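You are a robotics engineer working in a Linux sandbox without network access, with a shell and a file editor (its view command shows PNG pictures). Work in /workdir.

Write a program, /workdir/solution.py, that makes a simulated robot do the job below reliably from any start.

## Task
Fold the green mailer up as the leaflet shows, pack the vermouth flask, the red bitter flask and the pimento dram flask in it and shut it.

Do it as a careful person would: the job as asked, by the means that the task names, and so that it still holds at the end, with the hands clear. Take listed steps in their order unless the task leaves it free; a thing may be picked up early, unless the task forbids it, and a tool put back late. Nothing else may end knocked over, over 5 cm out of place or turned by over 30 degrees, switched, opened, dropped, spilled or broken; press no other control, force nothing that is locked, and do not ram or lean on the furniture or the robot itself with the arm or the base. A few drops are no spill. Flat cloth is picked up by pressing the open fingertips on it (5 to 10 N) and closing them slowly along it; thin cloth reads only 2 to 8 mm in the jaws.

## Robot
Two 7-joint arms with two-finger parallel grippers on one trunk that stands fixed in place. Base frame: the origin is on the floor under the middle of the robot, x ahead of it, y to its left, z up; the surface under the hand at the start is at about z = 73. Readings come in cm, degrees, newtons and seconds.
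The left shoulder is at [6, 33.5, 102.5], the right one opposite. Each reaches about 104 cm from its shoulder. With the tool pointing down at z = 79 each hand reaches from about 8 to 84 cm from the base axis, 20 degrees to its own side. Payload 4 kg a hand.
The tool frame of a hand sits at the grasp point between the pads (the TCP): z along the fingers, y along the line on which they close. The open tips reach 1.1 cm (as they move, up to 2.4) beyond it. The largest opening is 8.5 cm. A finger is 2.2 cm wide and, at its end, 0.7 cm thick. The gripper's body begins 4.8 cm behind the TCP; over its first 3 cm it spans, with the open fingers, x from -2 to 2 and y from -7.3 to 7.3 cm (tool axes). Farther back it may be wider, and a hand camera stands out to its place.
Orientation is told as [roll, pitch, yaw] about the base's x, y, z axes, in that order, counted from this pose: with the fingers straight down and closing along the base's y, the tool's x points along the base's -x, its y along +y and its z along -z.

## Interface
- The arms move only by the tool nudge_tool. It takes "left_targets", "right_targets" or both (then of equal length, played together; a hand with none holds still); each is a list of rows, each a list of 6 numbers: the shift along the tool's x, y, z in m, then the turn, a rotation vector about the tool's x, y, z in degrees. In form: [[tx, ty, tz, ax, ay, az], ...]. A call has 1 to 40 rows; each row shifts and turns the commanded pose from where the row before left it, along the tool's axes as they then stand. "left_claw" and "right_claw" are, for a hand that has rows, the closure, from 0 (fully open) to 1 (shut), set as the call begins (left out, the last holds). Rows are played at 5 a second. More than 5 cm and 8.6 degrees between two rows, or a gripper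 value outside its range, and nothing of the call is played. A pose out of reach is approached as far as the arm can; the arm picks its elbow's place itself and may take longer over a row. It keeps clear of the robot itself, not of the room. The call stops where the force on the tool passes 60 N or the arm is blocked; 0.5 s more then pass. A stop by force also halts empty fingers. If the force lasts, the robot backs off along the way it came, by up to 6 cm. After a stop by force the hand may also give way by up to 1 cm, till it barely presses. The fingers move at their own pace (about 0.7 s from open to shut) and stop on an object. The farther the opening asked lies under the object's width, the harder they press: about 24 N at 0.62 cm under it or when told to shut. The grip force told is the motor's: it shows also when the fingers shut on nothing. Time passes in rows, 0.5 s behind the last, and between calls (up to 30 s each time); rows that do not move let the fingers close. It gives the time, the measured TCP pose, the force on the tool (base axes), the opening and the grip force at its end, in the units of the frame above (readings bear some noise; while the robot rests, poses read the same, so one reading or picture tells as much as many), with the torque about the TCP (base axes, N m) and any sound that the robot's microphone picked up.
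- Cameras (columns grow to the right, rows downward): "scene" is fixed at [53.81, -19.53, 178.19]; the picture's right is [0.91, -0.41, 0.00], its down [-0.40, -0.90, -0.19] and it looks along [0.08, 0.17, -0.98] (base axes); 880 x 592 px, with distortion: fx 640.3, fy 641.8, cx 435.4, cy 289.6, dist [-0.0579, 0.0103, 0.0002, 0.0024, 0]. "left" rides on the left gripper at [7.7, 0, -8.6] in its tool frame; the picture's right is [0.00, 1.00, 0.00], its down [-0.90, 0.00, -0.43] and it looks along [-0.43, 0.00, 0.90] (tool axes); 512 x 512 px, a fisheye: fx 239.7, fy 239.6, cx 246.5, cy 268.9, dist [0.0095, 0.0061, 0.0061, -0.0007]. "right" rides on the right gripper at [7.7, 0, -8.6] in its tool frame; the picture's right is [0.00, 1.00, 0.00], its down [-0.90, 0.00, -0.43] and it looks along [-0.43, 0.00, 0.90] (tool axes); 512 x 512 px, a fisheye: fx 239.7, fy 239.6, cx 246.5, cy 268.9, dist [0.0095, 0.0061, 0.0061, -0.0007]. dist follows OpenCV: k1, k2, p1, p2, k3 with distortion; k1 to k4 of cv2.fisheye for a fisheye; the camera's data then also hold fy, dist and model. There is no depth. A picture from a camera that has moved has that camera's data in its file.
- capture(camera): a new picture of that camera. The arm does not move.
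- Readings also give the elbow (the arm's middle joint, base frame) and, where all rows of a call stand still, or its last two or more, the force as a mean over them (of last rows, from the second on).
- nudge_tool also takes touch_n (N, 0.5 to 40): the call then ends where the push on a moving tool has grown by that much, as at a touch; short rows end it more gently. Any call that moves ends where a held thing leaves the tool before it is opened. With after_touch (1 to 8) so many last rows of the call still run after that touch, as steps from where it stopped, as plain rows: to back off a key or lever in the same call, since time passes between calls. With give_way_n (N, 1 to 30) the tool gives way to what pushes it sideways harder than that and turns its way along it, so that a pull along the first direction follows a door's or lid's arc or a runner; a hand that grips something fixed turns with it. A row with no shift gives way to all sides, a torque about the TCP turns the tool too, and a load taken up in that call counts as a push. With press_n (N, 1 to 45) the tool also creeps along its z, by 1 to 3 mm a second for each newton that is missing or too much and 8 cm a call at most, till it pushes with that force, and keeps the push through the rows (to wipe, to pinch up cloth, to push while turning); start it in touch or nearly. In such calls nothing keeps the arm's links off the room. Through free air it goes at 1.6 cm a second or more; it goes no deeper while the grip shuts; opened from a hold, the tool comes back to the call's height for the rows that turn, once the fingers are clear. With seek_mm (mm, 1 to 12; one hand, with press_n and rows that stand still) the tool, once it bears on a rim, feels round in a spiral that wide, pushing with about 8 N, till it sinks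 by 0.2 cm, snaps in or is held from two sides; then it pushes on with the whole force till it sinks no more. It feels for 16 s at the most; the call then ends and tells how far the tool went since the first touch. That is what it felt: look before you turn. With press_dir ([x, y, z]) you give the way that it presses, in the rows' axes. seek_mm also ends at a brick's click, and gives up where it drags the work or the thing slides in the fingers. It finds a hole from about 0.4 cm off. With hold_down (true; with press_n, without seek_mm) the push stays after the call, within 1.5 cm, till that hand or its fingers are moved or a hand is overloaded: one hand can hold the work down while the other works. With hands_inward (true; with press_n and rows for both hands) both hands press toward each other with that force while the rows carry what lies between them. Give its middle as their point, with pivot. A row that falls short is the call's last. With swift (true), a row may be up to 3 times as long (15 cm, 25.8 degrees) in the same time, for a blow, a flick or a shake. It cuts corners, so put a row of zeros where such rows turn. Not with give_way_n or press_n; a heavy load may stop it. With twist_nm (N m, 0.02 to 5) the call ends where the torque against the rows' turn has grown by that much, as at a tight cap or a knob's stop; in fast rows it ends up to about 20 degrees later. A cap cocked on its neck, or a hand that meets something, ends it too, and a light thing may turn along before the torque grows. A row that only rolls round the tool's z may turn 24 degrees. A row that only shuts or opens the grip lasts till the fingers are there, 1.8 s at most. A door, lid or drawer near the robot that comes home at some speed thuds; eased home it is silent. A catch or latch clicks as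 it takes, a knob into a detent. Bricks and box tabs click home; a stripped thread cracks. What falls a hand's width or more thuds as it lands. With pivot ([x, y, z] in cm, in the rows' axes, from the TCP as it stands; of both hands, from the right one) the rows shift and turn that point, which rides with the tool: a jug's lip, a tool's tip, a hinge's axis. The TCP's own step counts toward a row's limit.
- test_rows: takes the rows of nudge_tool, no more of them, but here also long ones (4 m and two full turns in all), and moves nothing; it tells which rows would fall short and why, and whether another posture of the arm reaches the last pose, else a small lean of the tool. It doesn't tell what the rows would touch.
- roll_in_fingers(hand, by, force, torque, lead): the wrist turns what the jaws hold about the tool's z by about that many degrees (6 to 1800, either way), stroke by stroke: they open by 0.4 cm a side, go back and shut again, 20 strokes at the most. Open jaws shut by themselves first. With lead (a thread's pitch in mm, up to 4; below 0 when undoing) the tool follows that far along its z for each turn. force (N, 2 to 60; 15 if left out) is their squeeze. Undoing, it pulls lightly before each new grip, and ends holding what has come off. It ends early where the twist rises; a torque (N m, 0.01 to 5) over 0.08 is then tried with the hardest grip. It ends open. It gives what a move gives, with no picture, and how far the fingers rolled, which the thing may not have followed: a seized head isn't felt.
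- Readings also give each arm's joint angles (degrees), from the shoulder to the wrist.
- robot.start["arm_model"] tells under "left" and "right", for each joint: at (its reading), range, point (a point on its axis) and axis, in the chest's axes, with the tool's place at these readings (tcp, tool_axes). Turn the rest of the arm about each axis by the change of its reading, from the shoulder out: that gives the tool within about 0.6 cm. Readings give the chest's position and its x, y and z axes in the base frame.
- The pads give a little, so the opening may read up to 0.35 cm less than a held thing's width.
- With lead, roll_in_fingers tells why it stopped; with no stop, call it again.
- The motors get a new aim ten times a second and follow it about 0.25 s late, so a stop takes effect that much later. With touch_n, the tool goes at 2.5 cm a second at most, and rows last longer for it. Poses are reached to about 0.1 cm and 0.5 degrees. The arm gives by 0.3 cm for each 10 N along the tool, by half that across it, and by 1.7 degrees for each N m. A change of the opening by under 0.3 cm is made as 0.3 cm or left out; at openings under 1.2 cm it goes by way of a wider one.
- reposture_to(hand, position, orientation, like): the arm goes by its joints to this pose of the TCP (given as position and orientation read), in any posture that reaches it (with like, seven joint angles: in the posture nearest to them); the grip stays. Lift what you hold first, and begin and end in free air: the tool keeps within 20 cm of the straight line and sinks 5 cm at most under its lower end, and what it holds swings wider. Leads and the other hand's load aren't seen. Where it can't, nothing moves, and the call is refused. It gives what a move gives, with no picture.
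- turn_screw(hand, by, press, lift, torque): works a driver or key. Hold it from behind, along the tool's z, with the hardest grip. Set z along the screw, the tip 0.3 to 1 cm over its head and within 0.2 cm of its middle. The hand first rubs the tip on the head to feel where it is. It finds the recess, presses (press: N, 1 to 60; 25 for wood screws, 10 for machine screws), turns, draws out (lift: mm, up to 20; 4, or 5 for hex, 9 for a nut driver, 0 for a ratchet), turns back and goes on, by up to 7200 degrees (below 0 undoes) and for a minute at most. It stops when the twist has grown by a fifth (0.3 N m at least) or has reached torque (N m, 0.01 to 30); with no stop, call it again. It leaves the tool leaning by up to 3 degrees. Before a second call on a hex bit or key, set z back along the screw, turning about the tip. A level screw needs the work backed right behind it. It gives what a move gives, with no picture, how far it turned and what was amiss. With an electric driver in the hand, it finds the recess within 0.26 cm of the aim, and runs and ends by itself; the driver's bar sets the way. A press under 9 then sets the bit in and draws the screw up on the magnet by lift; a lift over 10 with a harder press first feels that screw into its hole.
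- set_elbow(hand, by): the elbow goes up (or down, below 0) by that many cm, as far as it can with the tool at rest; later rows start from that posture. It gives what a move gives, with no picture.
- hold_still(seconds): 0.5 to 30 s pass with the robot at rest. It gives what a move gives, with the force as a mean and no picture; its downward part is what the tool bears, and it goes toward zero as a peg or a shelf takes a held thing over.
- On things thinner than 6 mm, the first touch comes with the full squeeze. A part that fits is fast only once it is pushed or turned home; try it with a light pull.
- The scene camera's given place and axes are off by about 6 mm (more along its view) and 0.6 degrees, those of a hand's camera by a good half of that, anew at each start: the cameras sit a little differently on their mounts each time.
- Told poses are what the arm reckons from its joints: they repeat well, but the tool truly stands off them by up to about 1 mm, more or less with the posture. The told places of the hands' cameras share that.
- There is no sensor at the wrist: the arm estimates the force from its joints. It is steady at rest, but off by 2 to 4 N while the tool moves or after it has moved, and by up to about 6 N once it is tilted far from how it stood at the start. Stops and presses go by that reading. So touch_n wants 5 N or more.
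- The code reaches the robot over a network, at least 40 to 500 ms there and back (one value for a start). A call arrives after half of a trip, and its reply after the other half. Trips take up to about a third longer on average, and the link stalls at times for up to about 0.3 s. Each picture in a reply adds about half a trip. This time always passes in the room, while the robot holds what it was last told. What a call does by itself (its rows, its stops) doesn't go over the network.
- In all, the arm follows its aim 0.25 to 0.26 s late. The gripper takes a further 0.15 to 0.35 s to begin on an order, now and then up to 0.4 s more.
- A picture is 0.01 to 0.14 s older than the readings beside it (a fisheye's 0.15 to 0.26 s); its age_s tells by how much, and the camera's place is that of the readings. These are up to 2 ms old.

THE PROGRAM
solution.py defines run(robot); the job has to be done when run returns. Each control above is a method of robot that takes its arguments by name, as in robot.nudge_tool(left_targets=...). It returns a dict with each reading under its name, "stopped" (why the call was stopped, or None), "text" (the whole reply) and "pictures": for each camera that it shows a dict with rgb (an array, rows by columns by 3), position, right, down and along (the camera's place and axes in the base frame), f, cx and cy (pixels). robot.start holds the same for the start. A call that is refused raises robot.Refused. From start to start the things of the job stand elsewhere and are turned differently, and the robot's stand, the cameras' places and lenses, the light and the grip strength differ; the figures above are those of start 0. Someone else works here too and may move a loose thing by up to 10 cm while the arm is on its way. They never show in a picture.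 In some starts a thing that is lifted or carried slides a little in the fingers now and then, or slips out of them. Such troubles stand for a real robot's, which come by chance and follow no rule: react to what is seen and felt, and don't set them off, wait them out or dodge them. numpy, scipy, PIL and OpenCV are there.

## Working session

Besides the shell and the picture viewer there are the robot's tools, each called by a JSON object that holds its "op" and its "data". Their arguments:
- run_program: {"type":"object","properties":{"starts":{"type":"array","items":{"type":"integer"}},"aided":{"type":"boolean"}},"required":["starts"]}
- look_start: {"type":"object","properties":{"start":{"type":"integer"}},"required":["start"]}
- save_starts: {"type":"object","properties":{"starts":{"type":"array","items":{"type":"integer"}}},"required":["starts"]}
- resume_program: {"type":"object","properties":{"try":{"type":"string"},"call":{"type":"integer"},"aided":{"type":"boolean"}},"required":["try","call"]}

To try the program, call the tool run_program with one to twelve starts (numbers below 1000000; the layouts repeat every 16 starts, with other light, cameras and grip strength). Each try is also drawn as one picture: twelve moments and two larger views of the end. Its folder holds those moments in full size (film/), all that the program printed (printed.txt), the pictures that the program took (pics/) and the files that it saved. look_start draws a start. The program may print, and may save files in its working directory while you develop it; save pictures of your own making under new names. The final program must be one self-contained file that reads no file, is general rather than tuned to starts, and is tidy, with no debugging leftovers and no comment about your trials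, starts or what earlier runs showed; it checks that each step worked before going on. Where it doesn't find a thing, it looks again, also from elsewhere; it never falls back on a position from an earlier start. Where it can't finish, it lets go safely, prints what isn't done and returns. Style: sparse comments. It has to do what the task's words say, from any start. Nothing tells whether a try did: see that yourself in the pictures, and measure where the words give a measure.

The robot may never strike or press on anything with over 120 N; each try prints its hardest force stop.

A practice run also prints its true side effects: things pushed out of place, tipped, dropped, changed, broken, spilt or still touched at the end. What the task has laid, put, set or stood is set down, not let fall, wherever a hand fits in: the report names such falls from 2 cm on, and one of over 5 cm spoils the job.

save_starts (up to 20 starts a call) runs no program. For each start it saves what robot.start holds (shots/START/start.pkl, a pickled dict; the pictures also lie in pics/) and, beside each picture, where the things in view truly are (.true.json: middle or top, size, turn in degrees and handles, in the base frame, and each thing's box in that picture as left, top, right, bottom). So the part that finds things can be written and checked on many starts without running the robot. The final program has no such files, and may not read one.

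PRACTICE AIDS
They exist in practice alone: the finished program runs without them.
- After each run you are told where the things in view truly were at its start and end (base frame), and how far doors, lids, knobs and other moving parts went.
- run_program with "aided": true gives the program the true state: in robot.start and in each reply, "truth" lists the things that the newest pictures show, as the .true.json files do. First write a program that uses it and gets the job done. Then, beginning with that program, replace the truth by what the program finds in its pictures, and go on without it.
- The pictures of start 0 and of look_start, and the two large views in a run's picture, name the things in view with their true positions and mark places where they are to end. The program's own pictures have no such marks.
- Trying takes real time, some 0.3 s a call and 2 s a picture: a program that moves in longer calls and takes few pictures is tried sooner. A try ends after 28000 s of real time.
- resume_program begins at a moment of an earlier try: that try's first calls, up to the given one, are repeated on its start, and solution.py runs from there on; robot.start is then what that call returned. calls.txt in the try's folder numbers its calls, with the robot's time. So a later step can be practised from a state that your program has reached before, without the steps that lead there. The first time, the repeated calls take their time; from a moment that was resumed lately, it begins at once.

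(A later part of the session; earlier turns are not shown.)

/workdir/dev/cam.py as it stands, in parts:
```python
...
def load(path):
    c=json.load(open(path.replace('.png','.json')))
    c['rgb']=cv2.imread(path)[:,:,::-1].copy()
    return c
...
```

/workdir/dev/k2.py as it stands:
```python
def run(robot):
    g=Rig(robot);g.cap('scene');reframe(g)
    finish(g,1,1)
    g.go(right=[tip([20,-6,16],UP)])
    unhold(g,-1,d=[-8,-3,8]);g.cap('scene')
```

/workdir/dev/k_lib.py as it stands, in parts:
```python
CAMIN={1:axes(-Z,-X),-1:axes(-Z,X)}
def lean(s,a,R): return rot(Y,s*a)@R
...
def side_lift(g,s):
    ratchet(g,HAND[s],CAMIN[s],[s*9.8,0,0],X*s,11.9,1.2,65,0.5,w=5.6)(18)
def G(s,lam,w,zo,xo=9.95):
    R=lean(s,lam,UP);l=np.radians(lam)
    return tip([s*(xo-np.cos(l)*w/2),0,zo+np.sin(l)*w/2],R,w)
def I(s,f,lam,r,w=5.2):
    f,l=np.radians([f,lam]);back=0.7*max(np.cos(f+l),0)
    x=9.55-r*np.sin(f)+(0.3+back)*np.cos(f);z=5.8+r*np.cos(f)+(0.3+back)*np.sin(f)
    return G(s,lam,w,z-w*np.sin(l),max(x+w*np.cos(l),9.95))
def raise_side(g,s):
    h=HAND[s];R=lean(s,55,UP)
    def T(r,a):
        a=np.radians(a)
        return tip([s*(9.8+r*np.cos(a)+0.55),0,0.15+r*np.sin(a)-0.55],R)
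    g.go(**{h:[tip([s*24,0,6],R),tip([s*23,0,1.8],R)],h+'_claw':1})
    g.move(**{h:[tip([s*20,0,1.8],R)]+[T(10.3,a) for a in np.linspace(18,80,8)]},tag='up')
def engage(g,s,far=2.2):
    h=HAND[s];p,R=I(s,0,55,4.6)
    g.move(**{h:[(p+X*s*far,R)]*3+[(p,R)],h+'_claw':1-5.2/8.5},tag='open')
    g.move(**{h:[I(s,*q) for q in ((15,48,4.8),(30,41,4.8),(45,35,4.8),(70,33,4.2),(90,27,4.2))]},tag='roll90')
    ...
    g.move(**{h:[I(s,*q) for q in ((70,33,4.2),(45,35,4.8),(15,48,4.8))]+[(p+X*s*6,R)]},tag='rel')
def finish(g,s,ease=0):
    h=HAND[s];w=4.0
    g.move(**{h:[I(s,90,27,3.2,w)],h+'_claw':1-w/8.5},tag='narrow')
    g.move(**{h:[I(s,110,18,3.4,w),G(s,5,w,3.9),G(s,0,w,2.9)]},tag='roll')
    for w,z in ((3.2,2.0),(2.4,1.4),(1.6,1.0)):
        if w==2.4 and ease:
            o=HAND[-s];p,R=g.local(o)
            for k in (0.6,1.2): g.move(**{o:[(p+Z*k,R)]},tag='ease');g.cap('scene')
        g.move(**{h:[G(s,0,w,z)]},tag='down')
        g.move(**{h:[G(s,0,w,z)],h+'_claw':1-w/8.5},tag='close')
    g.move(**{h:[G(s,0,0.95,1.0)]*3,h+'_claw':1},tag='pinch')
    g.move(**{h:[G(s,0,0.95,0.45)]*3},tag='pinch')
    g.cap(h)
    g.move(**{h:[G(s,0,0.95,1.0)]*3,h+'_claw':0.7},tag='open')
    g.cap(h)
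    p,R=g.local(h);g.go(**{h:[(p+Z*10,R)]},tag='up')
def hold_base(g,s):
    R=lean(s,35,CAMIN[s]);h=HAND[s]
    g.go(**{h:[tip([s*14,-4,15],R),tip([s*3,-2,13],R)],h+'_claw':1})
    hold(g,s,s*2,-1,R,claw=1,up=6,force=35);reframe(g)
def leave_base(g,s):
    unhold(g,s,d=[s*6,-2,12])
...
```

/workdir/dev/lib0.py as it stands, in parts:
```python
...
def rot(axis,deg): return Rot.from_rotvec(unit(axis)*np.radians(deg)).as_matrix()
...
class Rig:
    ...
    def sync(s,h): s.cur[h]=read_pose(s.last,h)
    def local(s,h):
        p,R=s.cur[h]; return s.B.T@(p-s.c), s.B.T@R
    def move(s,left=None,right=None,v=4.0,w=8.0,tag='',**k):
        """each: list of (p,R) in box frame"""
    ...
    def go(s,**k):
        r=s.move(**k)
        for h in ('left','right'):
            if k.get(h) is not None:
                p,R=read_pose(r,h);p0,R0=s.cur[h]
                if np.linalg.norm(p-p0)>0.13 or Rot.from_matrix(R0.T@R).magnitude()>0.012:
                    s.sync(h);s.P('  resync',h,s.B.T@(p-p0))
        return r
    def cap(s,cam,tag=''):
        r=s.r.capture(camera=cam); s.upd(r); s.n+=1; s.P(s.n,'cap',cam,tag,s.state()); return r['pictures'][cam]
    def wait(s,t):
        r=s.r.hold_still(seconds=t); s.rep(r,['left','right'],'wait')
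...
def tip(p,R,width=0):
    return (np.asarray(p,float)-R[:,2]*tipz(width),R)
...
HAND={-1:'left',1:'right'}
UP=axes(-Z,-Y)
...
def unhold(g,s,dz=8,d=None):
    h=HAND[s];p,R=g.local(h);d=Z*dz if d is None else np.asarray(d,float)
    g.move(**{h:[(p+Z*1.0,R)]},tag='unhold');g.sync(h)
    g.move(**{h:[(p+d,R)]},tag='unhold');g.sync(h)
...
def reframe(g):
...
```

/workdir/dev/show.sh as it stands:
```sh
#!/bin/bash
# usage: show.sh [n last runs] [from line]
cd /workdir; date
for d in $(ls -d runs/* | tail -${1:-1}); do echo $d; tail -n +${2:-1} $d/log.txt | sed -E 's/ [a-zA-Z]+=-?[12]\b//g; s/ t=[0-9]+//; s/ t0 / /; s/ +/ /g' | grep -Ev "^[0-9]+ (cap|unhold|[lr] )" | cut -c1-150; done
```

```bash
cd /workdir; ls runs/023_start1/pics | grep png | tr '\n' ' '; python3 - <<'E'
import pickle,cv2,glob,numpy as np
f=open('runs/023_start1/replies.pkl','rb')
while True:
    try: r=pickle.load(f)
    except EOFError: break
    T={t['name'][13:]:t for t in r['truth']}
    print(round(r['time']),np.round(r['left_position'],2),r['left_ft_force'],r['left_gripper_width'],[ (k,round(T[k]['now'],1)) for k in ('front wall','back wall') if k in T], [l for l in r['text'].split('\n') if 'sound' in l.lower()])
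fs=sorted(glob.glob('runs/023_start1/pics/*scene.png'))[-4:-1]
ims=[cv2.resize(cv2.imread(f)[130:400,280:560],None,fx=2,fy=2,interpolation=cv2.INTER_CUBIC) for f in fs]
cv2.imwrite('pics/a.jpg',np.hstack(ims))
E
```

```text
124_scene.png 131_scene.png 133_scene.png 140_right.png 142_right.png 149_scene.png 241 [43.04 25.13 78.25] [-1.7, 0.5, 20.6] 4.52 [] []
243 [43.05 25.14 78.26] [-2.0, -0.4, 20.9] 4.49 [] []
244 [43.05 25.13 78.27] [-1.8, -0.4, 21.9] 4.49 [] []
245 [43.05 25.13 78.27] [-2.1, 0.0, 21.8] 4.49 [] []
246 [43.05 25.13 78.27] [-1.9, -0.2, 21.7] 4.49 [] []
248 [43.03 25.15 78.38] [1.2, 0.1, 7.3] 4.37 [] []
249 [42.98 25.19 78.77] [1.4, -0.3, 3.0] 4.25 [] []
251 [42.99 25.19 78.8 ] [1.2, 0.0, 3.1] 4.25 [] []
252 [42.99 25.18 78.81] [1.2, -0.1, 3.0] 4.25 [] []
253 [42.99 25.18 78.81] [1.2, -0.3, 3.2] 4.25 [] []
255 [43.   25.2  78.81] [1.3, 0.1, 3.4] 4.25 [] []
256 [43.   25.18 78.82] [1.5, 0.9, 3.8] 4.25 [] []
257 [43.   25.16 78.81] [1.8, 0.4, 3.3] 4.25 [] []
259 [43.   25.18 78.82] [1.5, -0.1, 4.2] 4.25 [] []
261 [43.04 25.17 78.83] [2.4, -0.7, 4.7] 4.25 [] []
263 [43.04 25.17 78.83] [2.5, -0.6, 4.1] 4.25 [('front wall', 88.5), ('back wall', 87.0)] []
265 [43.08 25.21 79.9 ] [1.0, 0.8, 1.2] 4.13 [('front wall', 78.9), ('back wall', 77.2)] []
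266 [42.97 25.1  80.37] [1.5, 1.3, 1.6] 4.02 [('front wall', 75.1), ('back wall', 73.9)] []
267 [40.17 33.22 87.43] [3.6, -1.9, 0.4] 3.86 [] []
```

View /workdir/pics/a.jpg

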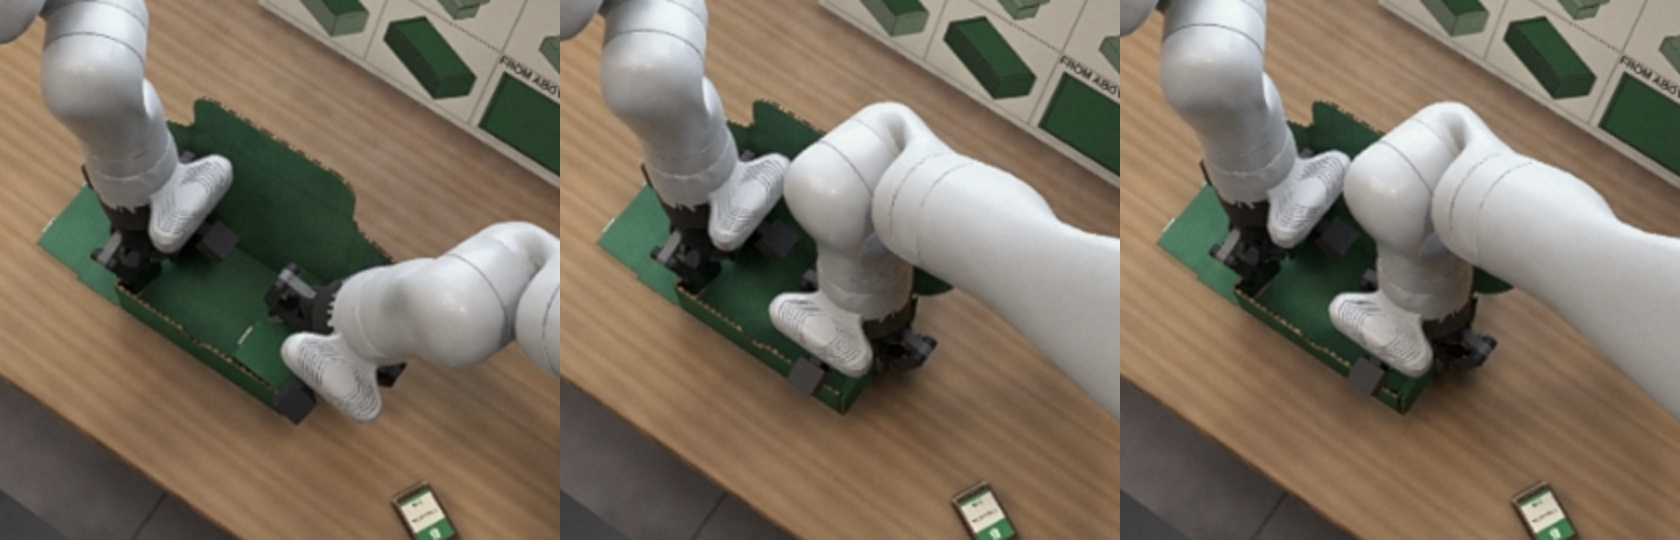

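```bash
cd /workdir; python3 - <<'E'
s=open('dev/k_lib.py').read()
a=s.index('def finish');b=s.index('def hold_base')
s=s[:a]+'''def finish(g,s,ease=0):
    h=HAND[s]
    for w in (3.8,2.5):
        g.move(**{h:[I(s,92,27,w-0.8,w)],h+'_claw':1-w/8.5},tag='narrow')
    if ease:
        o=HAND[-s];p,R=g.local(o)
        g.move(**{o:[(p+Z*0.6,R)]},tag='ease');g.sync(o);g.move(**{o:[(p+Z*1.1,R)]},tag='ease')
    for q in ((115,22,1.7),(135,15,2.1)): g.move(**{h:[I(s,*q,w)]},tag='top')
    g.wait(5)
    for z in (3.4,2.4,1.4): g.move(**{h:[G(s,0,w,z)]},tag='down')
    w,z=1.6,1.0
    g.move(**{h:[G(s,0,w,z)]},tag='down')
    g.move(**{h:[G(s,0,w,z)],h+'_claw':1-w/8.5},tag='close')
    g.move(**{h:[G(s,0,0.95,1.0)]*3,h+'_claw':1},tag='pinch')
    g.move(**{h:[G(s,0,0.95,0.2)]*3},tag='pinch')
    g.cap(h)
    g.move(**{h:[G(s,0,0.95,1.0)]*3,h+'_claw':0.7},tag='open')
    g.cap(h)
    p,R=g.local(h);g.go(**{h:[(p+Z*10,R)]},tag='up')
'''+s[b:]
open('dev/k_lib.py','w').write(s)
E
cat dev/lib0.py dev/k_lib.py dev/k2.py > solution.py
```

```text
(no output)
```

{"op": "resume_program", "data": {"try": "021_start1", "call": 94, "aided": true}}

```text
start 1: the program ran to its end; ended at 274 s after 26 calls; force stops 0; side effects: none; picture: runs/024_start1/film.png
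truly, at the start (base frame, cm): green mailer middle [42.6, 16.0, 73.1], turned -94.0 degrees; vermouth flask middle [31.9, -9.3, 74.1], turned 152.0 degrees; green mailer inside top [43.0, 16.0, 73.3], turned -94.0 degrees; red bitter flask middle [57.6, -3.6, 74.1], turned 110.0 degrees; pimento dram flask middle [56.7, -16.8, 74.1], turned 165.0 degrees; green mailer right inner wall middle [41.4, -2.7, 73.1], turned to 0.0 degrees (shut 90.0, open 0.0); green mailer right wall top middle [41.6, 0.4, 73.1], turned to 0.0 degrees (shut 90.0, open 0.0); green mailer right back ear middle [50.3, 3.4, 73.1], turned to 0.0 degrees (shut 90.0, open 0.0); green mailer right lid wing middle [59.1, 4.2, 73.1], turned to 0.0 degrees (shut 90.0, open 0.0); green mailer right outer wall middle [41.8, 3.5, 73.1], turned to -0.0 degrees (shut 90.0, open 0.0); green mailer left outer wall middle [43.4, 28.6, 73.1], turned to -0.0 degrees (shut 90.0, open 0.0); green mailer left wall top middle [43.5, 31.7, 73.1], turned to 0.0 degrees (shut 90.0, open 0.0); green mailer left back ear middle [51.8, 27.6, 73.1], turned to 0.0 degrees (shut 90.0, open 0.0); green mailer left inner wall middle [43.7, 34.7, 73.1], turned to 0.0 degrees (shut 90.0, open 0.0); green mailer left front ear middle [34.8, 28.6, 73.1], turned to -0.0 degrees (shut 90.0, open 0.0); green mailer back wall middle [51.2, 15.5, 73.1], turned to -0.0 degrees (shut 90.0, open 0.0)
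truly, at the end (base frame, cm): green mailer middle [42.9, 16.6, 73.1], turned -91.0 degrees; vermouth flask middle [34.8, -10.5, 74.1], turned 152.0 degrees; green mailer inside top [43.3, 16.6, 73.3], turned -91.0 degrees; red bitter flask middle [57.6, -3.6, 74.1], turned 110.0 degrees; green mailer left lid wing middle [50.3, 27.2, 84.5], turned to -0.5 degrees (shut 90.0, open 0.0); green mailer left front ear middle [39.5, 26.1, 76.0], turned to 91.1 degrees (shut 90.0, open 0.0); green mailer left wall top middle [43.1, 32.2, 73.2], turned to -0.0 degrees (shut 90.0, open 0.0); green mailer left inner wall middle [43.2, 35.3, 73.2], turned to -0.0 degrees (shut 90.0, open 0.0); green mailer left back ear middle [46.6, 25.9, 76.0], turned to 91.3 degrees (shut 90.0, open 0.0); green mailer left outer wall middle [43.1, 29.2, 73.2], turned to 0.3 degrees (shut 90.0, open 0.0); green mailer right wall top middle [42.7, 7.0, 78.7], turned to 77.7 degrees (shut 90.0, open 0.0); green mailer right lid wing middle [49.9, 5.7, 84.5], turned to 0.2 degrees (shut 90.0, open 0.0); green mailer right front ear middle [39.2, 7.1, 76.0], turned to 89.5 degrees (shut 90.0, open 0.0); green mailer right outer wall middle [42.7, 6.7, 75.9], turned to 89.6 degrees (shut 90.0, open 0.0); green mailer lid middle [50.1, 16.4, 84.3], turned to -1.0 degrees (shut 90.0, open 0.0); green mailer front wall middle [36.7, 16.7, 75.9], turned to 84.4 degrees (shut 90.0, open 0.0)
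truly, parts that move: green mailer right inner wall turns from 90 (shut) to 0 (open) degrees: 0 at the start, 0 to 103.5 on the way, 101.4 at the end; green mailer right wall top turns from 90 (shut) to 0 (open) degrees: 0 at the start, 0 to 90.1 on the way, 77.7 at the end; green mailer right back ear turns from 90 (shut) to 0 (open) degrees: 0 at the start, 0 to 93.8 on the way, 89.5 at the end; green mailer right lid wing turns from 90 (shut) to 0 (open) degrees: 0 at the start, 0 to 0.2 on the way, 0.2 at the end; green mailer right outer wall turns from 90 (shut) to 0 (open) degrees: -0 at the start, -0 to 89.9 on the way, 89.6 at the end; green mailer left outer wall turns from 90 (shut) to 0 (open) degrees: -0 at the start, -0 to 0.3 on the way, 0.3 at the end; green mailer left wall top turns from 90 (shut) to 0 (open) degrees: 0 at the start, 0 to 0 on the way, -0 at the end; green mailer left back ear turns from 90 (shut) to 0 (open) degrees: 0 at the start, 0 to 103.6 on the way, 91.3 at the end
```

```bash
cd /workdir; dev/show.sh 1 1 | sed -E 's/ [lr][fb]e=[0-9]+//g'
```

```text
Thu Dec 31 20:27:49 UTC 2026
runs/024_start1
2 narrow r 9.32,0.04,7.11 f-1,3,1 w3.7 | box 0.0,0.0,0.1 -91 ro=88 rt=54 ri=43 LEFT
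3 narrow+ r 9.36,-0.01,7.22 f-1,2,0 w3.7 | ro=88 rt=53 ri=41 
4 narrow r 10.03,-0.04,7.65 f-0,1,1 w2.5 | ro=87 rt=54 ri=40 
5 ease l -8.66,0.11,5.35 f-1,1,8 w4.4 | ro=87 rt=54 ri=40 
6 ease l -8.65,-0.11,6.14 f-2,2,4 w4.2 | ro=87 rt=54 ri=40 
7 top r 9.91,-0.03,7.31 f-1,1,3 w2.4 | ro=86 rt=72 ri=37 LEFT
8 top+ r 9.88,-0.04,7.17 f-1,1,5 w2.4 | ro=86 rt=74 ri=38 
9 top r 9.55,-0.02,6.77 f-1,-0,8 w2.5 | ro=90 rt=74 ri=56 
10 wait l -8.53,-0.00,6.34 f-2,2,3 w4.2 r 9.56,-0.01,6.61 f-1,1,5 w2.4 | ro=90 rt=78 ri=56 
11 down r 8.72,0.11,5.94 f1,1,6 w2.5 | ro=89 rt=81 ri=64 
12 down r 8.68,0.04,4.87 f-1,1,6 w2.5 | ro=90 rt=84 ri=70 
13 down r 8.70,0.04,3.72 f-1,-0,3 w2.4 | ro=89 rt=90 ri=71 
14 down r 8.93,-0.07,3.46 f-4,1,3 w2.5 | box 0.1,0.0,0.1 -91 F=85 ro=89 rt=90 ri=73 
15 close r 9.16,0.02,3.27 f-0,-1,0 w1.6 | box -0.2,0.1,0.1 -91 ro=90 rt=76 ri=104 LEFT
16 close+ r 9.17,0.02,3.35 f-0,-1,0 w1.6 | ro=90 rt=76 ri=103 
17 pinch r 9.38,-0.01,3.44 f-4,-0,-0 w0.9 | box -0.1,0.1,0.2 -91 ro=90 rt=77 ri=103 
18 pinch r 9.43,0.01,3.35 f-2,-3,12 w0.9 | box -0.1,0.1,0.1 -91 ro=90 rt=78 ri=103 
20 open r 9.45,-0.05,3.43 f-1,-1,0 w2.5 | ro=90 rt=78 ri=101 
22 up r 9.55,-0.01,13.43 f-0,0,-0 w2.5 | ro=90 rt=78 ri=101 
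```

```bash
cd /workdir
tail -3 runs/024_start1/calls.txt; python3 - <<'E'
import pickle
f=open('/workdir/runs/024_start1/replies.pkl','rb');i=0
while True:
    try: r=pickle.load(f)
    except EOFError: break
    i+=1
    if i==14: print(r['text'],r.keys())
E
cat >> dev/k_lib.py <<'E'
def press_home(g,s):
    h=HAND[s];R=UP
    for y in (0,):
        g.go(**{h:[tip([s*9.4,y,9],R),tip([s*9.4,y,6.4],R)],h+'_claw':1})
        p,_=g.local(h);g.move(**{h:[(p-Z*0.4,R)]*6},press_n=35,tag='home')
        g.wait(6)
        g.go(**{h:[tip([s*9.4,y,10],R)]},tag='up')
E
cat > dev/k2.py <<'E'
def run(robot):
    g=Rig(robot);g.cap('scene');reframe(g)
    press_home(g,1)
    hold_base(g,1)
    g.go(left=[tip([-22,-2,12],CAMIN[-1])])
    side_lift(g,-1);raise_side(g,-1);engage(g,-1);finish(g,-1)
    press_home(g,-1)
    g.go(left=[tip([-20,-6,16],UP)])
    leave_base(g,1);g.go(right=[tip([22,-10,16],UP)]);g.cap('scene')
E
cat dev/lib0.py dev/k_lib.py dev/k2.py > solution.py
```

```text
118 272.3 s nudge_tool
119 273.6 s nudge_tool
120 273.8 s capture
time: 261.9
left_position: [43.01, 25.0, 79.49]
left_orientation: [-0.1, 0.0, 88.9]
left_ft_force: [2.1, 2.5, 2.6]
left_mean force: [2.74, 1.89, 2.91]
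left_moment: [-0.36, 0.41, 0.05]
left_gripper_width: 4.13
left_grasp_force: 0.0
left_joint angles: [-17.3, 40.9, -42.6, 117.4, 44.8, 39.1, 36.1]
left_elbow: [31.81, 41.8, 134.6]
right_position: [42.63, 7.34, 76.27]
right_orientation: [0.1, 0.1, -1.1]
right_ft_force: [-0.9, 0.2, 0.0]
right_mean force: [-0.96, 0.04, 3.9]
right_moment: [-0.08, -0.1, -0.18]
right_gripper_width: 1.6
right_grasp_force: 0.1
right_joint angles: [28.6, 55.9, -34.8, 84.0, 36.8, 51.7, 104.2]
right_elbow: [36.7, -17.0, 126.3]
right joints allow a turn about the tool's z of: [350.0, -90.0]
chest position: [-0.01, -0.0, 102.49]
chest axes: [[1.0, 0.0, 0.0], [0.0, 1.0, 0.0], [0.0, 0.0, 1.0]]
stopped in row 1 (right hand): the held thing left the tool; the commanded pose is now the measured one dict_keys(['stopped', 'text', 'time', 'left_position', 'left_orientation', 'left_ft_force', 'left_mean force', 'left_moment', 'left_gripper_width', 'left_grasp_force', 'left_joint angles', 'left_elbow', 'right_position', 'right_orientation', 'right_ft_force', 'right_mean force', 'right_moment', 'right_gripper_width', 'right_grasp_force', 'right_joint angles', 'right_elbow', "right joints allow a turn about the tool's z of", 'chest position', 'chest axes', 'stopped in row 1 (right hand)', 'truth'])
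```

{"op": "resume_program", "data": {"try": "024_start1", "call": 120, "aided": true}}

```text
start 1: the program ran to its end; ended at 358 s after 42 calls; force stops 0; side effects: none; picture: runs/025_start1/film.png
truly, at the start (base frame, cm): green mailer middle [42.6, 16.0, 73.1], turned -94.0 degrees; vermouth flask middle [31.9, -9.3, 74.1], turned 152.0 degrees; green mailer inside top [43.0, 16.0, 73.3], turned -94.0 degrees; red bitter flask middle [57.6, -3.6, 74.1], turned 110.0 degrees; pimento dram flask middle [56.7, -16.8, 74.1], turned 165.0 degrees; green mailer right inner wall middle [41.4, -2.7, 73.1], turned to 0.0 degrees (shut 90.0, open 0.0); green mailer right wall top middle [41.6, 0.4, 73.1], turned to 0.0 degrees (shut 90.0, open 0.0); green mailer right back ear middle [50.3, 3.4, 73.1], turned to 0.0 degrees (shut 90.0, open 0.0); green mailer right lid wing middle [59.1, 4.2, 73.1], turned to 0.0 degrees (shut 90.0, open 0.0); green mailer right outer wall middle [41.8, 3.5, 73.1], turned to -0.0 degrees (shut 90.0, open 0.0); green mailer left outer wall middle [43.4, 28.6, 73.1], turned to -0.0 degrees (shut 90.0, open 0.0); green mailer left wall top middle [43.5, 31.7, 73.1], turned to 0.0 degrees (shut 90.0, open 0.0); green mailer left back ear middle [51.8, 27.6, 73.1], turned to 0.0 degrees (shut 90.0, open 0.0); green mailer left inner wall middle [43.7, 34.7, 73.1], turned to 0.0 degrees (shut 90.0, open 0.0); green mailer left front ear middle [34.8, 28.6, 73.1], turned to -0.0 degrees (shut 90.0, open 0.0); green mailer back wall middle [51.2, 15.5, 73.1], turned to -0.0 degrees (shut 90.0, open 0.0)
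truly, at the end (base frame, cm): green mailer middle [42.9, 16.6, 73.1], turned -91.0 degrees; vermouth flask middle [34.8, -10.5, 74.1], turned 152.0 degrees; green mailer inside top [43.3, 16.6, 73.3], turned -91.0 degrees; red bitter flask middle [57.6, -3.6, 74.1], turned 110.0 degrees; pimento dram flask middle [56.7, -16.8, 74.1], turned 165.0 degrees; green mailer left wall top middle [43.1, 29.7, 77.8], turned to 58.5 degrees (shut 90.0, open 0.0); green mailer left inner wall middle [43.1, 27.1, 79.2], turned to 45.1 degrees (shut 90.0, open 0.0); green mailer left lid wing middle [49.5, 27.2, 84.5], turned to -0.4 degrees (shut 90.0, open 0.0); green mailer left front ear middle [39.7, 26.1, 75.9], turned to 91.0 degrees (shut 90.0, open 0.0); green mailer left outer wall middle [43.1, 28.1, 75.3], turned to 51.9 degrees (shut 90.0, open 0.0); green mailer right wall top middle [42.8, 7.0, 78.6], turned to 93.7 degrees (shut 90.0, open 0.0); green mailer right lid wing middle [49.1, 5.7, 84.5], turned to 0.2 degrees (shut 90.0, open 0.0); green mailer left back ear middle [46.5, 25.9, 75.9], turned to 91.2 degrees (shut 90.0, open 0.0); green mailer right outer wall middle [42.8, 6.7, 75.9], turned to 89.5 degrees (shut 90.0, open 0.0); green mailer right inner wall middle [42.8, 7.4, 75.9], turned to 85.6 degrees (shut 90.0, open 0.0); green mailer tuck flap middle [49.6, 16.4, 92.5], turned to 0.9 degrees (shut 90.0, open 0.0)
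truly, parts that move: green mailer right inner wall turns from 90 (shut) to 0 (open) degrees: 0 at the start, 0 to 103.5 on the way, 85.6 at the end; green mailer right wall top turns from 90 (shut) to 0 (open) degrees: 0 at the start, 0 to 93.9 on the way, 93.7 at the end; green mailer right back ear turns from 90 (shut) to 0 (open) degrees: 0 at the start, 0 to 93.8 on the way, 89.5 at the end; green mailer right lid wing turns from 90 (shut) to 0 (open) degrees: 0 at the start, 0 to 0.2 on the way, 0.2 at the end; green mailer right outer wall turns from 90 (shut) to 0 (open) degrees: -0 at the start, -0 to 90.6 on the way, 89.5 at the end; green mailer left outer wall turns from 90 (shut) to 0 (open) degrees: -0 at the start, -0 to 90.5 on the way, 51.9 at the end; green mailer left wall top turns from 90 (shut) to 0 (open) degrees: 0 at the start, 0 to 99.7 on the way, 58.5 at the end; green mailer left back ear turns from 90 (shut) to 0 (open) degrees: 0 at the start, 0 to 103.6 on the way, 91.2 at the end
```

```bash
cd /workdir; dev/show.sh 1 1 | sed -E 's/ [lr][fb]e=(89|90|91)//g' | grep -v resync
```

```text
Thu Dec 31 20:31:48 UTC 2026
runs/025_start1
3 home r 9.38,0.10,8.17 f8,-6,36 w0.0 | F=84 B=84 ro=91 rt=88 ri=91 heard: click, click
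4 wait l -16.50,-3.11,14.38 f0,2,1 w3.9 r 9.35,0.11,8.13 f8,-6,35 w0.0 | F=86 B=86 ro=91 rt=94 ri=86 
5 up r 9.53,-0.03,10.43 f-0,1,-2 w0.0 | F=87 B=87 ro=90 rt=94 ri=86 
8 hold r 3.38,-1.09,2.83 f9,-4,35 w0.0 | F=87 B=87 ro=90 rt=94 ri=86 
11 at l -23.03,0.05,1.97 f-2,3,3 w5.7 | F=88 B=88 ro=90 rt=94 ri=86 
12 ratchet l -15.93,-0.12,11.17 f-3,2,-1 w5.6 | F=88 B=88 lo=58 ro=90 lt=9 rt=94 li=8 ri=86 
13 rel l -24.29,-0.07,4.05 f1,3,-2 w5.7 | F=88 B=88 lo=25 ro=90 rt=94 ri=86 
15 up l -14.10,-0.02,11.22 f-5,3,-2 w0.0 | F=88 B=88 lo=75 ro=90 lt=6 rt=94 li=6 ri=86 
16 open l -13.44,-0.05,9.53 f-5,1,-3 w5.2 | F=88 B=88 lo=86 ro=90 lt=6 rt=94 li=5 ri=86 
17 roll90 l -8.61,0.01,6.91 f-4,2,2 w5.2 | F=88 lo=90 ro=90 lt=72 rt=94 li=13 ri=86 
18 narrow l -9.34,-0.02,7.27 f-1,2,-0 w3.8 | F=88 lo=90 ro=90 lt=76 rt=94 li=8 ri=86 
19 narrow l -9.96,-0.00,7.71 f-1,1,1 w2.4 | F=88 lo=90 ro=90 lt=74 rt=94 li=7 ri=86 
20 top l -9.84,-0.02,7.27 f-2,1,4 w2.4 | F=88 lo=90 ro=90 lt=90 rt=94 li=8 ri=86 
21 top l -9.57,-0.02,6.88 f-3,4,8 w2.4 | box -0.1,0.1,0.1 -91 F=88 lo=90 ro=90 lt=99 rt=94 li=16 ri=86 
22 wait l -9.56,-0.01,6.78 f-2,4,10 w2.4 r 3.32,-1.09,2.83 f8,-4,35 w0.0 | F=88 lo=90 ro=90 lt=100 rt=94 li=18 ri=86 
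23 down l -8.81,-0.02,6.17 f-5,0,10 w2.5 | F=88 lo=90 ro=90 lt=100 rt=94 li=39 ri=86 
24 down l -8.84,-0.02,5.11 f-2,2,10 w2.5 | F=88 lo=90 ro=90 lt=100 rt=94 li=52 ri=86 
25 down l -8.81,0.01,4.18 f-5,2,8 w2.5 | F=88 lo=90 ro=90 lt=99 rt=94 li=58 ri=86 
26 down l -8.84,0.03,4.04 f1,2,13 w2.5 | F=88 lo=90 ro=90 lt=99 rt=94 li=58 ri=86 
27 close l -8.98,0.01,4.03 f-1,-0,15 w2.4 | F=88 lo=89 ro=90 lt=97 rt=94 li=63 ri=86 
28 pinch l -9.15,0.01,4.05 f1,3,15 w2.0 | F=88 lo=89 ro=90 lt=86 rt=94 li=80 ri=86 
29 pinch l -9.15,0.01,4.04 f-2,0,34 w1.9 | F=88 lo=89 ro=90 lt=84 rt=94 li=82 ri=86 
31 open l -9.31,-0.09,3.44 f2,1,0 w2.6 | F=88 B=88 lo=89 ro=90 lt=83 rt=94 li=83 ri=86 
33 up l -9.36,-0.02,13.42 f-3,3,0 w2.6 | F=88 B=88 ro=90 lt=58 rt=94 li=45 ri=86 
35 home l -9.21,-0.08,8.14 f-3,-4,35 w0.0 | F=88 lfe=92 lbe=92 lo=52 ro=90 lt=58 rt=94 li=62 ri=86 
36 wait l -9.10,-0.06,8.11 f-1,-3,34 w0.0 r 3.28,-1.06,2.85 f7,-3,34 w0.0 | F=88 lfe=103 lbe=102 lo=54 ro=90 lt=58 rt=94 li=62 ri=86 
37 up l -9.47,0.00,11.05 f-0,1,1 w0.0 | F=88 B=88 ro=90 lt=58 rt=94 li=45 ri=86 
```

```bash
cd /workdir
python3 - <<'E'
s=open('dev/k_lib.py').read()
s+='''def finish2(g,s):
    h=HAND[s];w=3.1
    g.move(**{h:[I(s,92,27,w-0.8,w)],h+'_claw':1-w/8.5},tag='narrow')
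    g.move(**{h:[I(s,115,18,2.5,w),G(s,5,w,4.0)]},tag='top')
    for z in (2.6,0.9): g.move(**{h:[G(s,0,w,z)]},tag='down')
    g.move(**{h:[G(s,0,2.0,1.1)]},tag='shift')
    g.move(**{h:[G(s,0,1.6,1.3),G(s,0,1.2,1.5),G(s,0,0.95,1.8),G(s,0,0.95,1.8)],h+'_claw':1},tag='pinch')
    p,R=g.local(h);g.move(**{h:[(p,R)]*2},tag='pinch')
    for z in (1.0,0.3,-0.4): g.move(**{h:[G(s,0,0.95,z)]*2},tag='slide')
    g.move(**{h:[G(s,0,0.95,1.2)]*3,h+'_claw':0.7},tag='open')
    p,R=g.local(h);g.go(**{h:[(p+Z*10,R)]},tag='up')
'''
open('dev/k_lib.py','w').write(s)
E
cat > dev/k2.py <<'E'
def run(robot):
    g=Rig(robot);g.cap('scene');reframe(g)
    finish2(g,-1)
    press_home(g,-1)
    g.go(left=[tip([-20,-6,16],UP)])
    leave_base(g,1);g.go(right=[tip([22,-10,16],UP)]);g.cap('scene')
E
cat dev/lib0.py dev/k_lib.py dev/k2.py > solution.py
```

```text
(no output)
```

{"op": "resume_program", "data": {"try": "025_start1", "call": 137, "aided": true}}

```text
start 1: the program ran to its end; ended at 350 s after 23 calls; force stops 0; side effects: none; picture: runs/026_start1/film.png
truly, at the start (base frame, cm): green mailer middle [42.6, 16.0, 73.1], turned -94.0 degrees; vermouth flask middle [31.9, -9.3, 74.1], turned 152.0 degrees; green mailer inside top [43.0, 16.0, 73.3], turned -94.0 degrees; red bitter flask middle [57.6, -3.6, 74.1], turned 110.0 degrees; pimento dram flask middle [56.7, -16.8, 74.1], turned 165.0 degrees; green mailer right inner wall middle [41.4, -2.7, 73.1], turned to 0.0 degrees (shut 90.0, open 0.0); green mailer right wall top middle [41.6, 0.4, 73.1], turned to 0.0 degrees (shut 90.0, open 0.0); green mailer right back ear middle [50.3, 3.4, 73.1], turned to 0.0 degrees (shut 90.0, open 0.0); green mailer right lid wing middle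 [59.1, 4.2, 73.1], turned to 0.0 degrees (shut 90.0, open 0.0); green mailer right outer wall middle [41.8, 3.5, 73.1], turned to -0.0 degrees (shut 90.0, open 0.0); green mailer left outer wall middle [43.4, 28.6, 73.1], turned to -0.0 degrees (shut 90.0, open 0.0); green mailer left wall top middle [43.5, 31.7, 73.1], turned to 0.0 degrees (shut 90.0, open 0.0); green mailer left back ear middle [51.8, 27.6, 73.1], turned to 0.0 degrees (shut 90.0, open 0.0); green mailer left inner wall middle [43.7, 34.7, 73.1], turned to 0.0 degrees (shut 90.0, open 0.0); green mailer left front ear middle [34.8, 28.6, 73.1], turned to -0.0 degrees (shut 90.0, open 0.0); green mailer back wall middle [51.2, 15.5, 73.1], turned to -0.0 degrees (shut 90.0, open 0.0)
truly, at the end (base frame, cm): green mailer middle [43.0, 16.7, 73.1], turned -91.0 degrees; vermouth flask middle [34.8, -10.5, 74.1], turned 152.0 degrees; green mailer inside top [43.4, 16.7, 73.3], turned -91.0 degrees; red bitter flask middle [57.6, -3.6, 74.1], turned 110.0 degrees; green mailer left lid wing middle [49.3, 27.3, 84.5], turned to -0.4 degrees (shut 90.0, open 0.0); green mailer left wall top middle [43.1, 26.2, 78.6], turned to 92.7 degrees (shut 90.0, open 0.0); green mailer left front ear middle [39.8, 26.3, 75.8], turned to 89.5 degrees (shut 90.0, open 0.0); green mailer left outer wall middle [43.1, 26.6, 75.9], turned to 89.5 degrees (shut 90.0, open 0.0); green mailer left inner wall middle [43.1, 25.9, 75.9], turned to 86.5 degrees (shut 90.0, open 0.0); green mailer right wall top middle [42.8, 7.2, 78.6], turned to 93.6 degrees (shut 90.0, open 0.0); green mailer right lid wing middle [48.9, 5.9, 84.5], turned to 0.2 degrees (shut 90.0, open 0.0); green mailer left back ear middle [46.4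, 26.2, 75.8], turned to 89.5 degrees (shut 90.0, open 0.0); green mailer right front ear middle [39.5, 7.3, 75.8], turned to 89.5 degrees (shut 90.0, open 0.0); green mailer right outer wall middle [42.8, 6.9, 75.9], turned to 89.5 degrees (shut 90.0, open 0.0); green mailer right inner wall middle [42.8, 7.6, 75.9], turned to 85.6 degrees (shut 90.0, open 0.0); green mailer tuck flap middle [49.2, 16.6, 92.5], turned to 0.9 degrees (shut 90.0, open 0.0)
truly, parts that move: green mailer right inner wall turns from 90 (shut) to 0 (open) degrees: 0 at the start, 0 to 101.4 on the way, 85.6 at the end; green mailer right wall top turns from 90 (shut) to 0 (open) degrees: 0 at the start, 0 to 93.9 on the way, 93.6 at the end; green mailer right back ear turns from 90 (shut) to 0 (open) degrees: 0 at the start, 0 to 91 on the way, 89.5 at the end; green mailer right lid wing turns from 90 (shut) to 0 (open) degrees: 0 at the start, 0 to 0.2 on the way, 0.2 at the end; green mailer right outer wall turns from 90 (shut) to 0 (open) degrees: -0 at the start, -0 to 90.6 on the way, 89.5 at the end; green mailer left outer wall turns from 90 (shut) to 0 (open) degrees: -0 at the start, -0 to 90.5 on the way, 89.5 at the end; green mailer left wall top turns from 90 (shut) to 0 (open) degrees: 0 at the start, 0 to 99.3 on the way, 92.7 at the end; green mailer left back ear turns from 90 (shut) to 0 (open) degrees: 0 at the start, 0 to 91.3 on the way, 89.5 at the end
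```

```bash
cd /workdir; dev/show.sh 1 1 | sed -E 's/ [lr][fb]e=(89|90|91)//g; s/ r[oti]=[0-9]+//g' | grep -v resync
```

```text
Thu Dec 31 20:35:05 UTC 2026
runs/026_start1
2 narrow l -9.62,-0.08,7.34 f1,0,1 w3.2 | box 0.0,0.0,0.1 -91 F=88 lo=88 lt=80 li=9 
3 top l -9.26,-0.05,6.82 f-2,-1,1 w3.1 | F=88 B=88 lo=90 lt=98 li=8 LEFT
4 top+ l -8.58,0.06,6.49 f-4,-0,4 w3.1 | box -0.0,0.1,0.1 -91 F=88 B=88 lo=90 lt=99 li=19 
5 down l -8.38,0.09,5.05 f-4,2,6 w3.2 | F=88 B=88 lo=90 lt=99 li=42 
6 down l -8.40,0.12,3.27 f-0,3,5 w3.2 | F=88 B=88 lo=90 lt=99 li=55 
7 shift l -8.79,-0.03,3.36 f5,3,-0 w3.2 | F=88 B=88 lo=90 lt=99 li=59 
8 pinch l -9.71,0.03,4.02 f-2,4,-2 w0.9 | box -0.2,0.1,0.1 -91 F=87 B=87 lo=90 lt=71 li=109 
9 pinch l -9.71,0.03,4.02 f-1,3,-4 w0.9 | F=87 B=87 lo=90 lt=71 li=109 
10 slide l -9.69,0.03,4.02 f-3,1,16 w0.9 | F=87 B=87 lo=90 lt=71 li=109 
11 slide l -9.68,0.03,4.01 f-4,-3,33 w0.9 | F=87 B=87 lo=90 lt=72 li=108 
12 slide l -9.71,0.03,3.87 f-5,-6,47 w0.9 | F=88 B=88 lo=90 lt=82 li=98 heard: click, click
13 open l -9.44,0.00,3.50 f-0,4,-1 w2.5 | F=89 B=89 lo=90 lt=83 li=96 
14 up l -9.39,-0.01,13.49 f-0,4,0 w2.5 | F=89 B=89 lo=90 lt=83 li=96 
16 home l -9.32,0.02,8.06 f-2,-5,36 w0.0 | F=89 lo=90 lt=94 li=86 
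17 wait l -9.32,0.03,8.06 f-2,-5,36 w0.0 r 3.28,-0.97,2.84 f5,-2,33 w0.0 | F=89 lo=90 lt=94 li=86 
18 up l -9.49,-0.04,10.99 f-1,4,-3 w0.0 | F=89 B=89 lo=90 lt=93 li=86 
```

```bash
cd /workdir
cat >> dev/k_lib.py <<'E'
def hold_wall(g,s,force=22):
    h=HAND[s];R=lean(s,42,UP)
    P=lambda z:tip([s*(9.5-0.52),-2.5,z+0.47],R)
    g.go(**{h:[tip([s*16,-5,13],R),P(8),P(6.3)],h+'_claw':1})
    g.move(**{h:[P(5.9)]*5},press_n=force,press_dir=list(R.T@-Z),hold_down=True,tag='hold');reframe(g)
def wing(g,s,top=165):
    h=HAND[s];R=lean(s,70,UP)
    def T(a,r=3.6,z=10.3):
        a=np.radians(a);e=np.array([s*np.cos(a),-np.sin(a),0]);n=np.array([s*np.sin(a),np.cos(a),0])
        q=np.array([s*8.7,6.1-0.5*np.cos(a),z])+r*e+n*0.15+np.array([s*0.25,1.1*np.clip(n[1]*4,-1,1),0])
        return tip(q,R)
    p,_=T(-30)
    g.go(**{h:[tip([s*19,0,12],R),(p+X*s*5+Z*1,R),(p,R)],h+'_claw':1})
    g.move(**{h:[T(a) for a in np.linspace(-15,80,8)]},tag='wing')
    g.move(**{h:[T(a,r=3.3) for a in np.linspace(95,top,6)]},tag='wing')
    g.wait(6)
    g.move(**{h:[T(a,r=3.3) for a in np.linspace(150,70,5)]+[tip([s*17.5,0,11],R)]},tag='rel')
def tuck(g,top=122):
    H=np.array([0,6.1,17.1]);R0=lean(1,72,CAMIN[1])
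    def T(a,w=0.3,x=5.4):
        Q=rot(X,a);p,R=tip([x,0,2.9],R0,w);return H+Q@p,Q@R
    g.go(right=[tip([20,0,19],lean(1,65,rot(Z,-45)@UP)),T(0,x=16),T(0)],right_claw=0.4)
    g.move(right=[T(0)]*4,right_claw=1,tag='pinch')
    for a0,a1 in ((0,45),(45,90),(90,top)): g.move(right=[T(a) for a in np.linspace(a0,a1,7)[1:]],tag='tuck')
    g.wait(6)
    g.move(right=[T(a) for a in np.linspace(top,75,7)[1:]],tag='rel')
    g.move(right=[T(75)]*3,right_claw=0.75,tag='open')
    g.go(right=[T(75,x=18)],tag='out')
def shut(g):
    H=np.array([2.0,6.05,5.65])
    def S(L,tilt,w,r=8.5,up=0):
        R=rot(X,tilt)@CAMIN[1];q=H+rot(X,L)@np.array([0,0.15,r])+Z*up
        return tip(q-rot(X,tilt)@Y*w/2,R,w)
    g.go(right=[tip([18,0,24],lean(1,30,rot(Z,-45)@UP)),S(-12,0,8.5,up=9),S(-12,0,8.5)],right_claw=0)
    g.move(right=[S(a,0,8.5) for a in np.linspace(0,30,5)],tag='lid')
    g.move(right=[S(a,np.interp(a,[30,57],[0,25]),8.5) for a in np.linspace(35,57,5)],tag='lid')
    g.cap('scene')
    for w in (7,5.5,4.5,3.7):
        g.move(right=[S(57,25,w)]*2,right_claw=1-w/8.5,tag='close')
    g.cap('right')
    g.move(right=[S(a,a-32,w) for a in (61,65,69)],tag='in')
    g.move(right=[S(69,37,5)]*2,right_claw=1-5/8.5,tag='open')
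    g.move(right=[S(70,10,5),S(72,-5,5),S(80,-8,5)],tag='down')
    g.move(right=[S(90,-10,5)],tag='down')
    g.move(right=[S(94,-10,5)],tag='down')
    g.cap('right');g.wait(6)
    g.move(right=[S(90,-10,5,up=1)],tag='up')
    g.move(right=[S(90,-10,5,up=6)],tag='up')
E
cat > dev/k2.py <<'E'
def run(robot):
    g=Rig(robot);g.cap('scene');reframe(g)
    hold_wall(g,1);wing(g,-1);unhold(g,1,d=[8,-2,8])
    hold_wall(g,-1);tuck(g);g.cap('scene');wing(g,1);g.cap('scene')
    shut(g)
    unhold(g,-1,d=[-10,-2,8]);g.go(right=[tip([22,-10,16],UP)]);g.cap('scene')
E
cat dev/lib0.py dev/k_lib.py dev/k2.py > solution.py
```

```text
(no output)
```

{"op": "resume_program", "data": {"try": "026_start1", "call": 160, "aided": true}}

```text
start 1: the program ran to its end; ended at 458 s after 51 calls; force stops 0; side effects: none; picture: runs/027_start1/film.png
truly, at the start (base frame, cm): green mailer middle [42.6, 16.0, 73.1], turned -94.0 degrees; vermouth flask middle [31.9, -9.3, 74.1], turned 152.0 degrees; green mailer inside top [43.0, 16.0, 73.3], turned -94.0 degrees; red bitter flask middle [57.6, -3.6, 74.1], turned 110.0 degrees; pimento dram flask middle [56.7, -16.8, 74.1], turned 165.0 degrees; green mailer right inner wall middle [41.4, -2.7, 73.1], turned to 0.0 degrees (shut 90.0, open 0.0); green mailer right wall top middle [41.6, 0.4, 73.1], turned to 0.0 degrees (shut 90.0, open 0.0); green mailer right back ear middle [50.3, 3.4, 73.1], turned to 0.0 degrees (shut 90.0, open 0.0); green mailer right lid wing middle [59.1, 4.2, 73.1], turned to 0.0 degrees (shut 90.0, open 0.0); green mailer right outer wall middle [41.8, 3.5, 73.1], turned to -0.0 degrees (shut 90.0, open 0.0); green mailer left outer wall middle [43.4, 28.6, 73.1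], turned to -0.0 degrees (shut 90.0, open 0.0); green mailer left wall top middle [43.5, 31.7, 73.1], turned to 0.0 degrees (shut 90.0, open 0.0); green mailer left back ear middle [51.8, 27.6, 73.1], turned to 0.0 degrees (shut 90.0, open 0.0); green mailer left inner wall middle [43.7, 34.7, 73.1], turned to 0.0 degrees (shut 90.0, open 0.0); green mailer left front ear middle [34.8, 28.6, 73.1], turned to -0.0 degrees (shut 90.0, open 0.0); green mailer back wall middle [51.2, 15.5, 73.1], turned to -0.0 degrees (shut 90.0, open 0.0)
truly, at the end (base frame, cm): green mailer middle [42.1, 14.9, 73.1], turned -88.0 degrees; vermouth flask middle [34.8, -10.5, 74.1], turned 152.0 degrees; green mailer inside top [42.5, 14.9, 73.3], turned -88.0 degrees; red bitter flask middle [57.6, -3.6, 74.1], turned 110.0 degrees; pimento dram flask middle [56.7, -16.8, 74.1], turned 165.0 degrees; green mailer left lid wing middle [41.9, 23.4, 80.8], turned to 97.8 degrees (shut 90.0, open 0.0); green mailer left wall top middle [41.8, 24.4, 78.6], turned to 94.0 degrees (shut 90.0, open 0.0); green mailer left outer wall middle [41.8, 24.8, 75.9], turned to 89.5 degrees (shut 90.0, open 0.0); green mailer left front ear middle [38.5, 24.3, 75.8], turned to 89.5 degrees (shut 90.0, open 0.0); green mailer right lid wing middle [42.4, 6.4, 80.8], turned to 93.7 degrees (shut 90.0, open 0.0); green mailer left inner wall middle [41.8, 24.1, 75.9], turned to 85.2 degrees (shut 90.0, open 0.0); green mailer right wall top middle [42.4, 5.4, 78.6], turned to 93.5 degrees (shut 90.0, open 0.0); green mailer tuck flap middle [37.1, 14.8, 87.3], turned to 1.0 degrees (shut 90.0, open 0.0); green mailer right outer wall middle [42.4, 5.1, 75.9], turned to 89.5 degrees (shut 90.0, open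 0.0); green mailer right inner wall middle [42.3, 5.8, 75.9], turned to 85.8 degrees (shut 90.0, open 0.0); green mailer lid middle [43.5, 15.0, 82.3], turned to 50.7 degrees (shut 90.0, open 0.0)
truly, parts that move: green mailer right inner wall turns from 90 (shut) to 0 (open) degrees: 0 at the start, 0 to 85.8 on the way, 85.8 at the end; green mailer right wall top turns from 90 (shut) to 0 (open) degrees: 0 at the start, 0 to 93.7 on the way, 93.5 at the end; green mailer right back ear turns from 90 (shut) to 0 (open) degrees: 0 at the start, 0 to 0 on the way, 0 at the end; green mailer right lid wing turns from 90 (shut) to 0 (open) degrees: 0 at the start, 0 to 160.4 on the way, 93.7 at the end; green mailer right outer wall turns from 90 (shut) to 0 (open) degrees: -0 at the start, -0 to 90.5 on the way, 89.5 at the end; green mailer left outer wall turns from 90 (shut) to 0 (open) degrees: -0 at the start, -0 to 90.5 on the way, 89.5 at the end; green mailer left wall top turns from 90 (shut) to 0 (open) degrees: 0 at the start, 0 to 99.3 on the way, 94 at the end; green mailer left back ear turns from 90 (shut) to 0 (open) degrees: 0 at the start, 0 to 91.2 on the way, 89.5 at the end
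```

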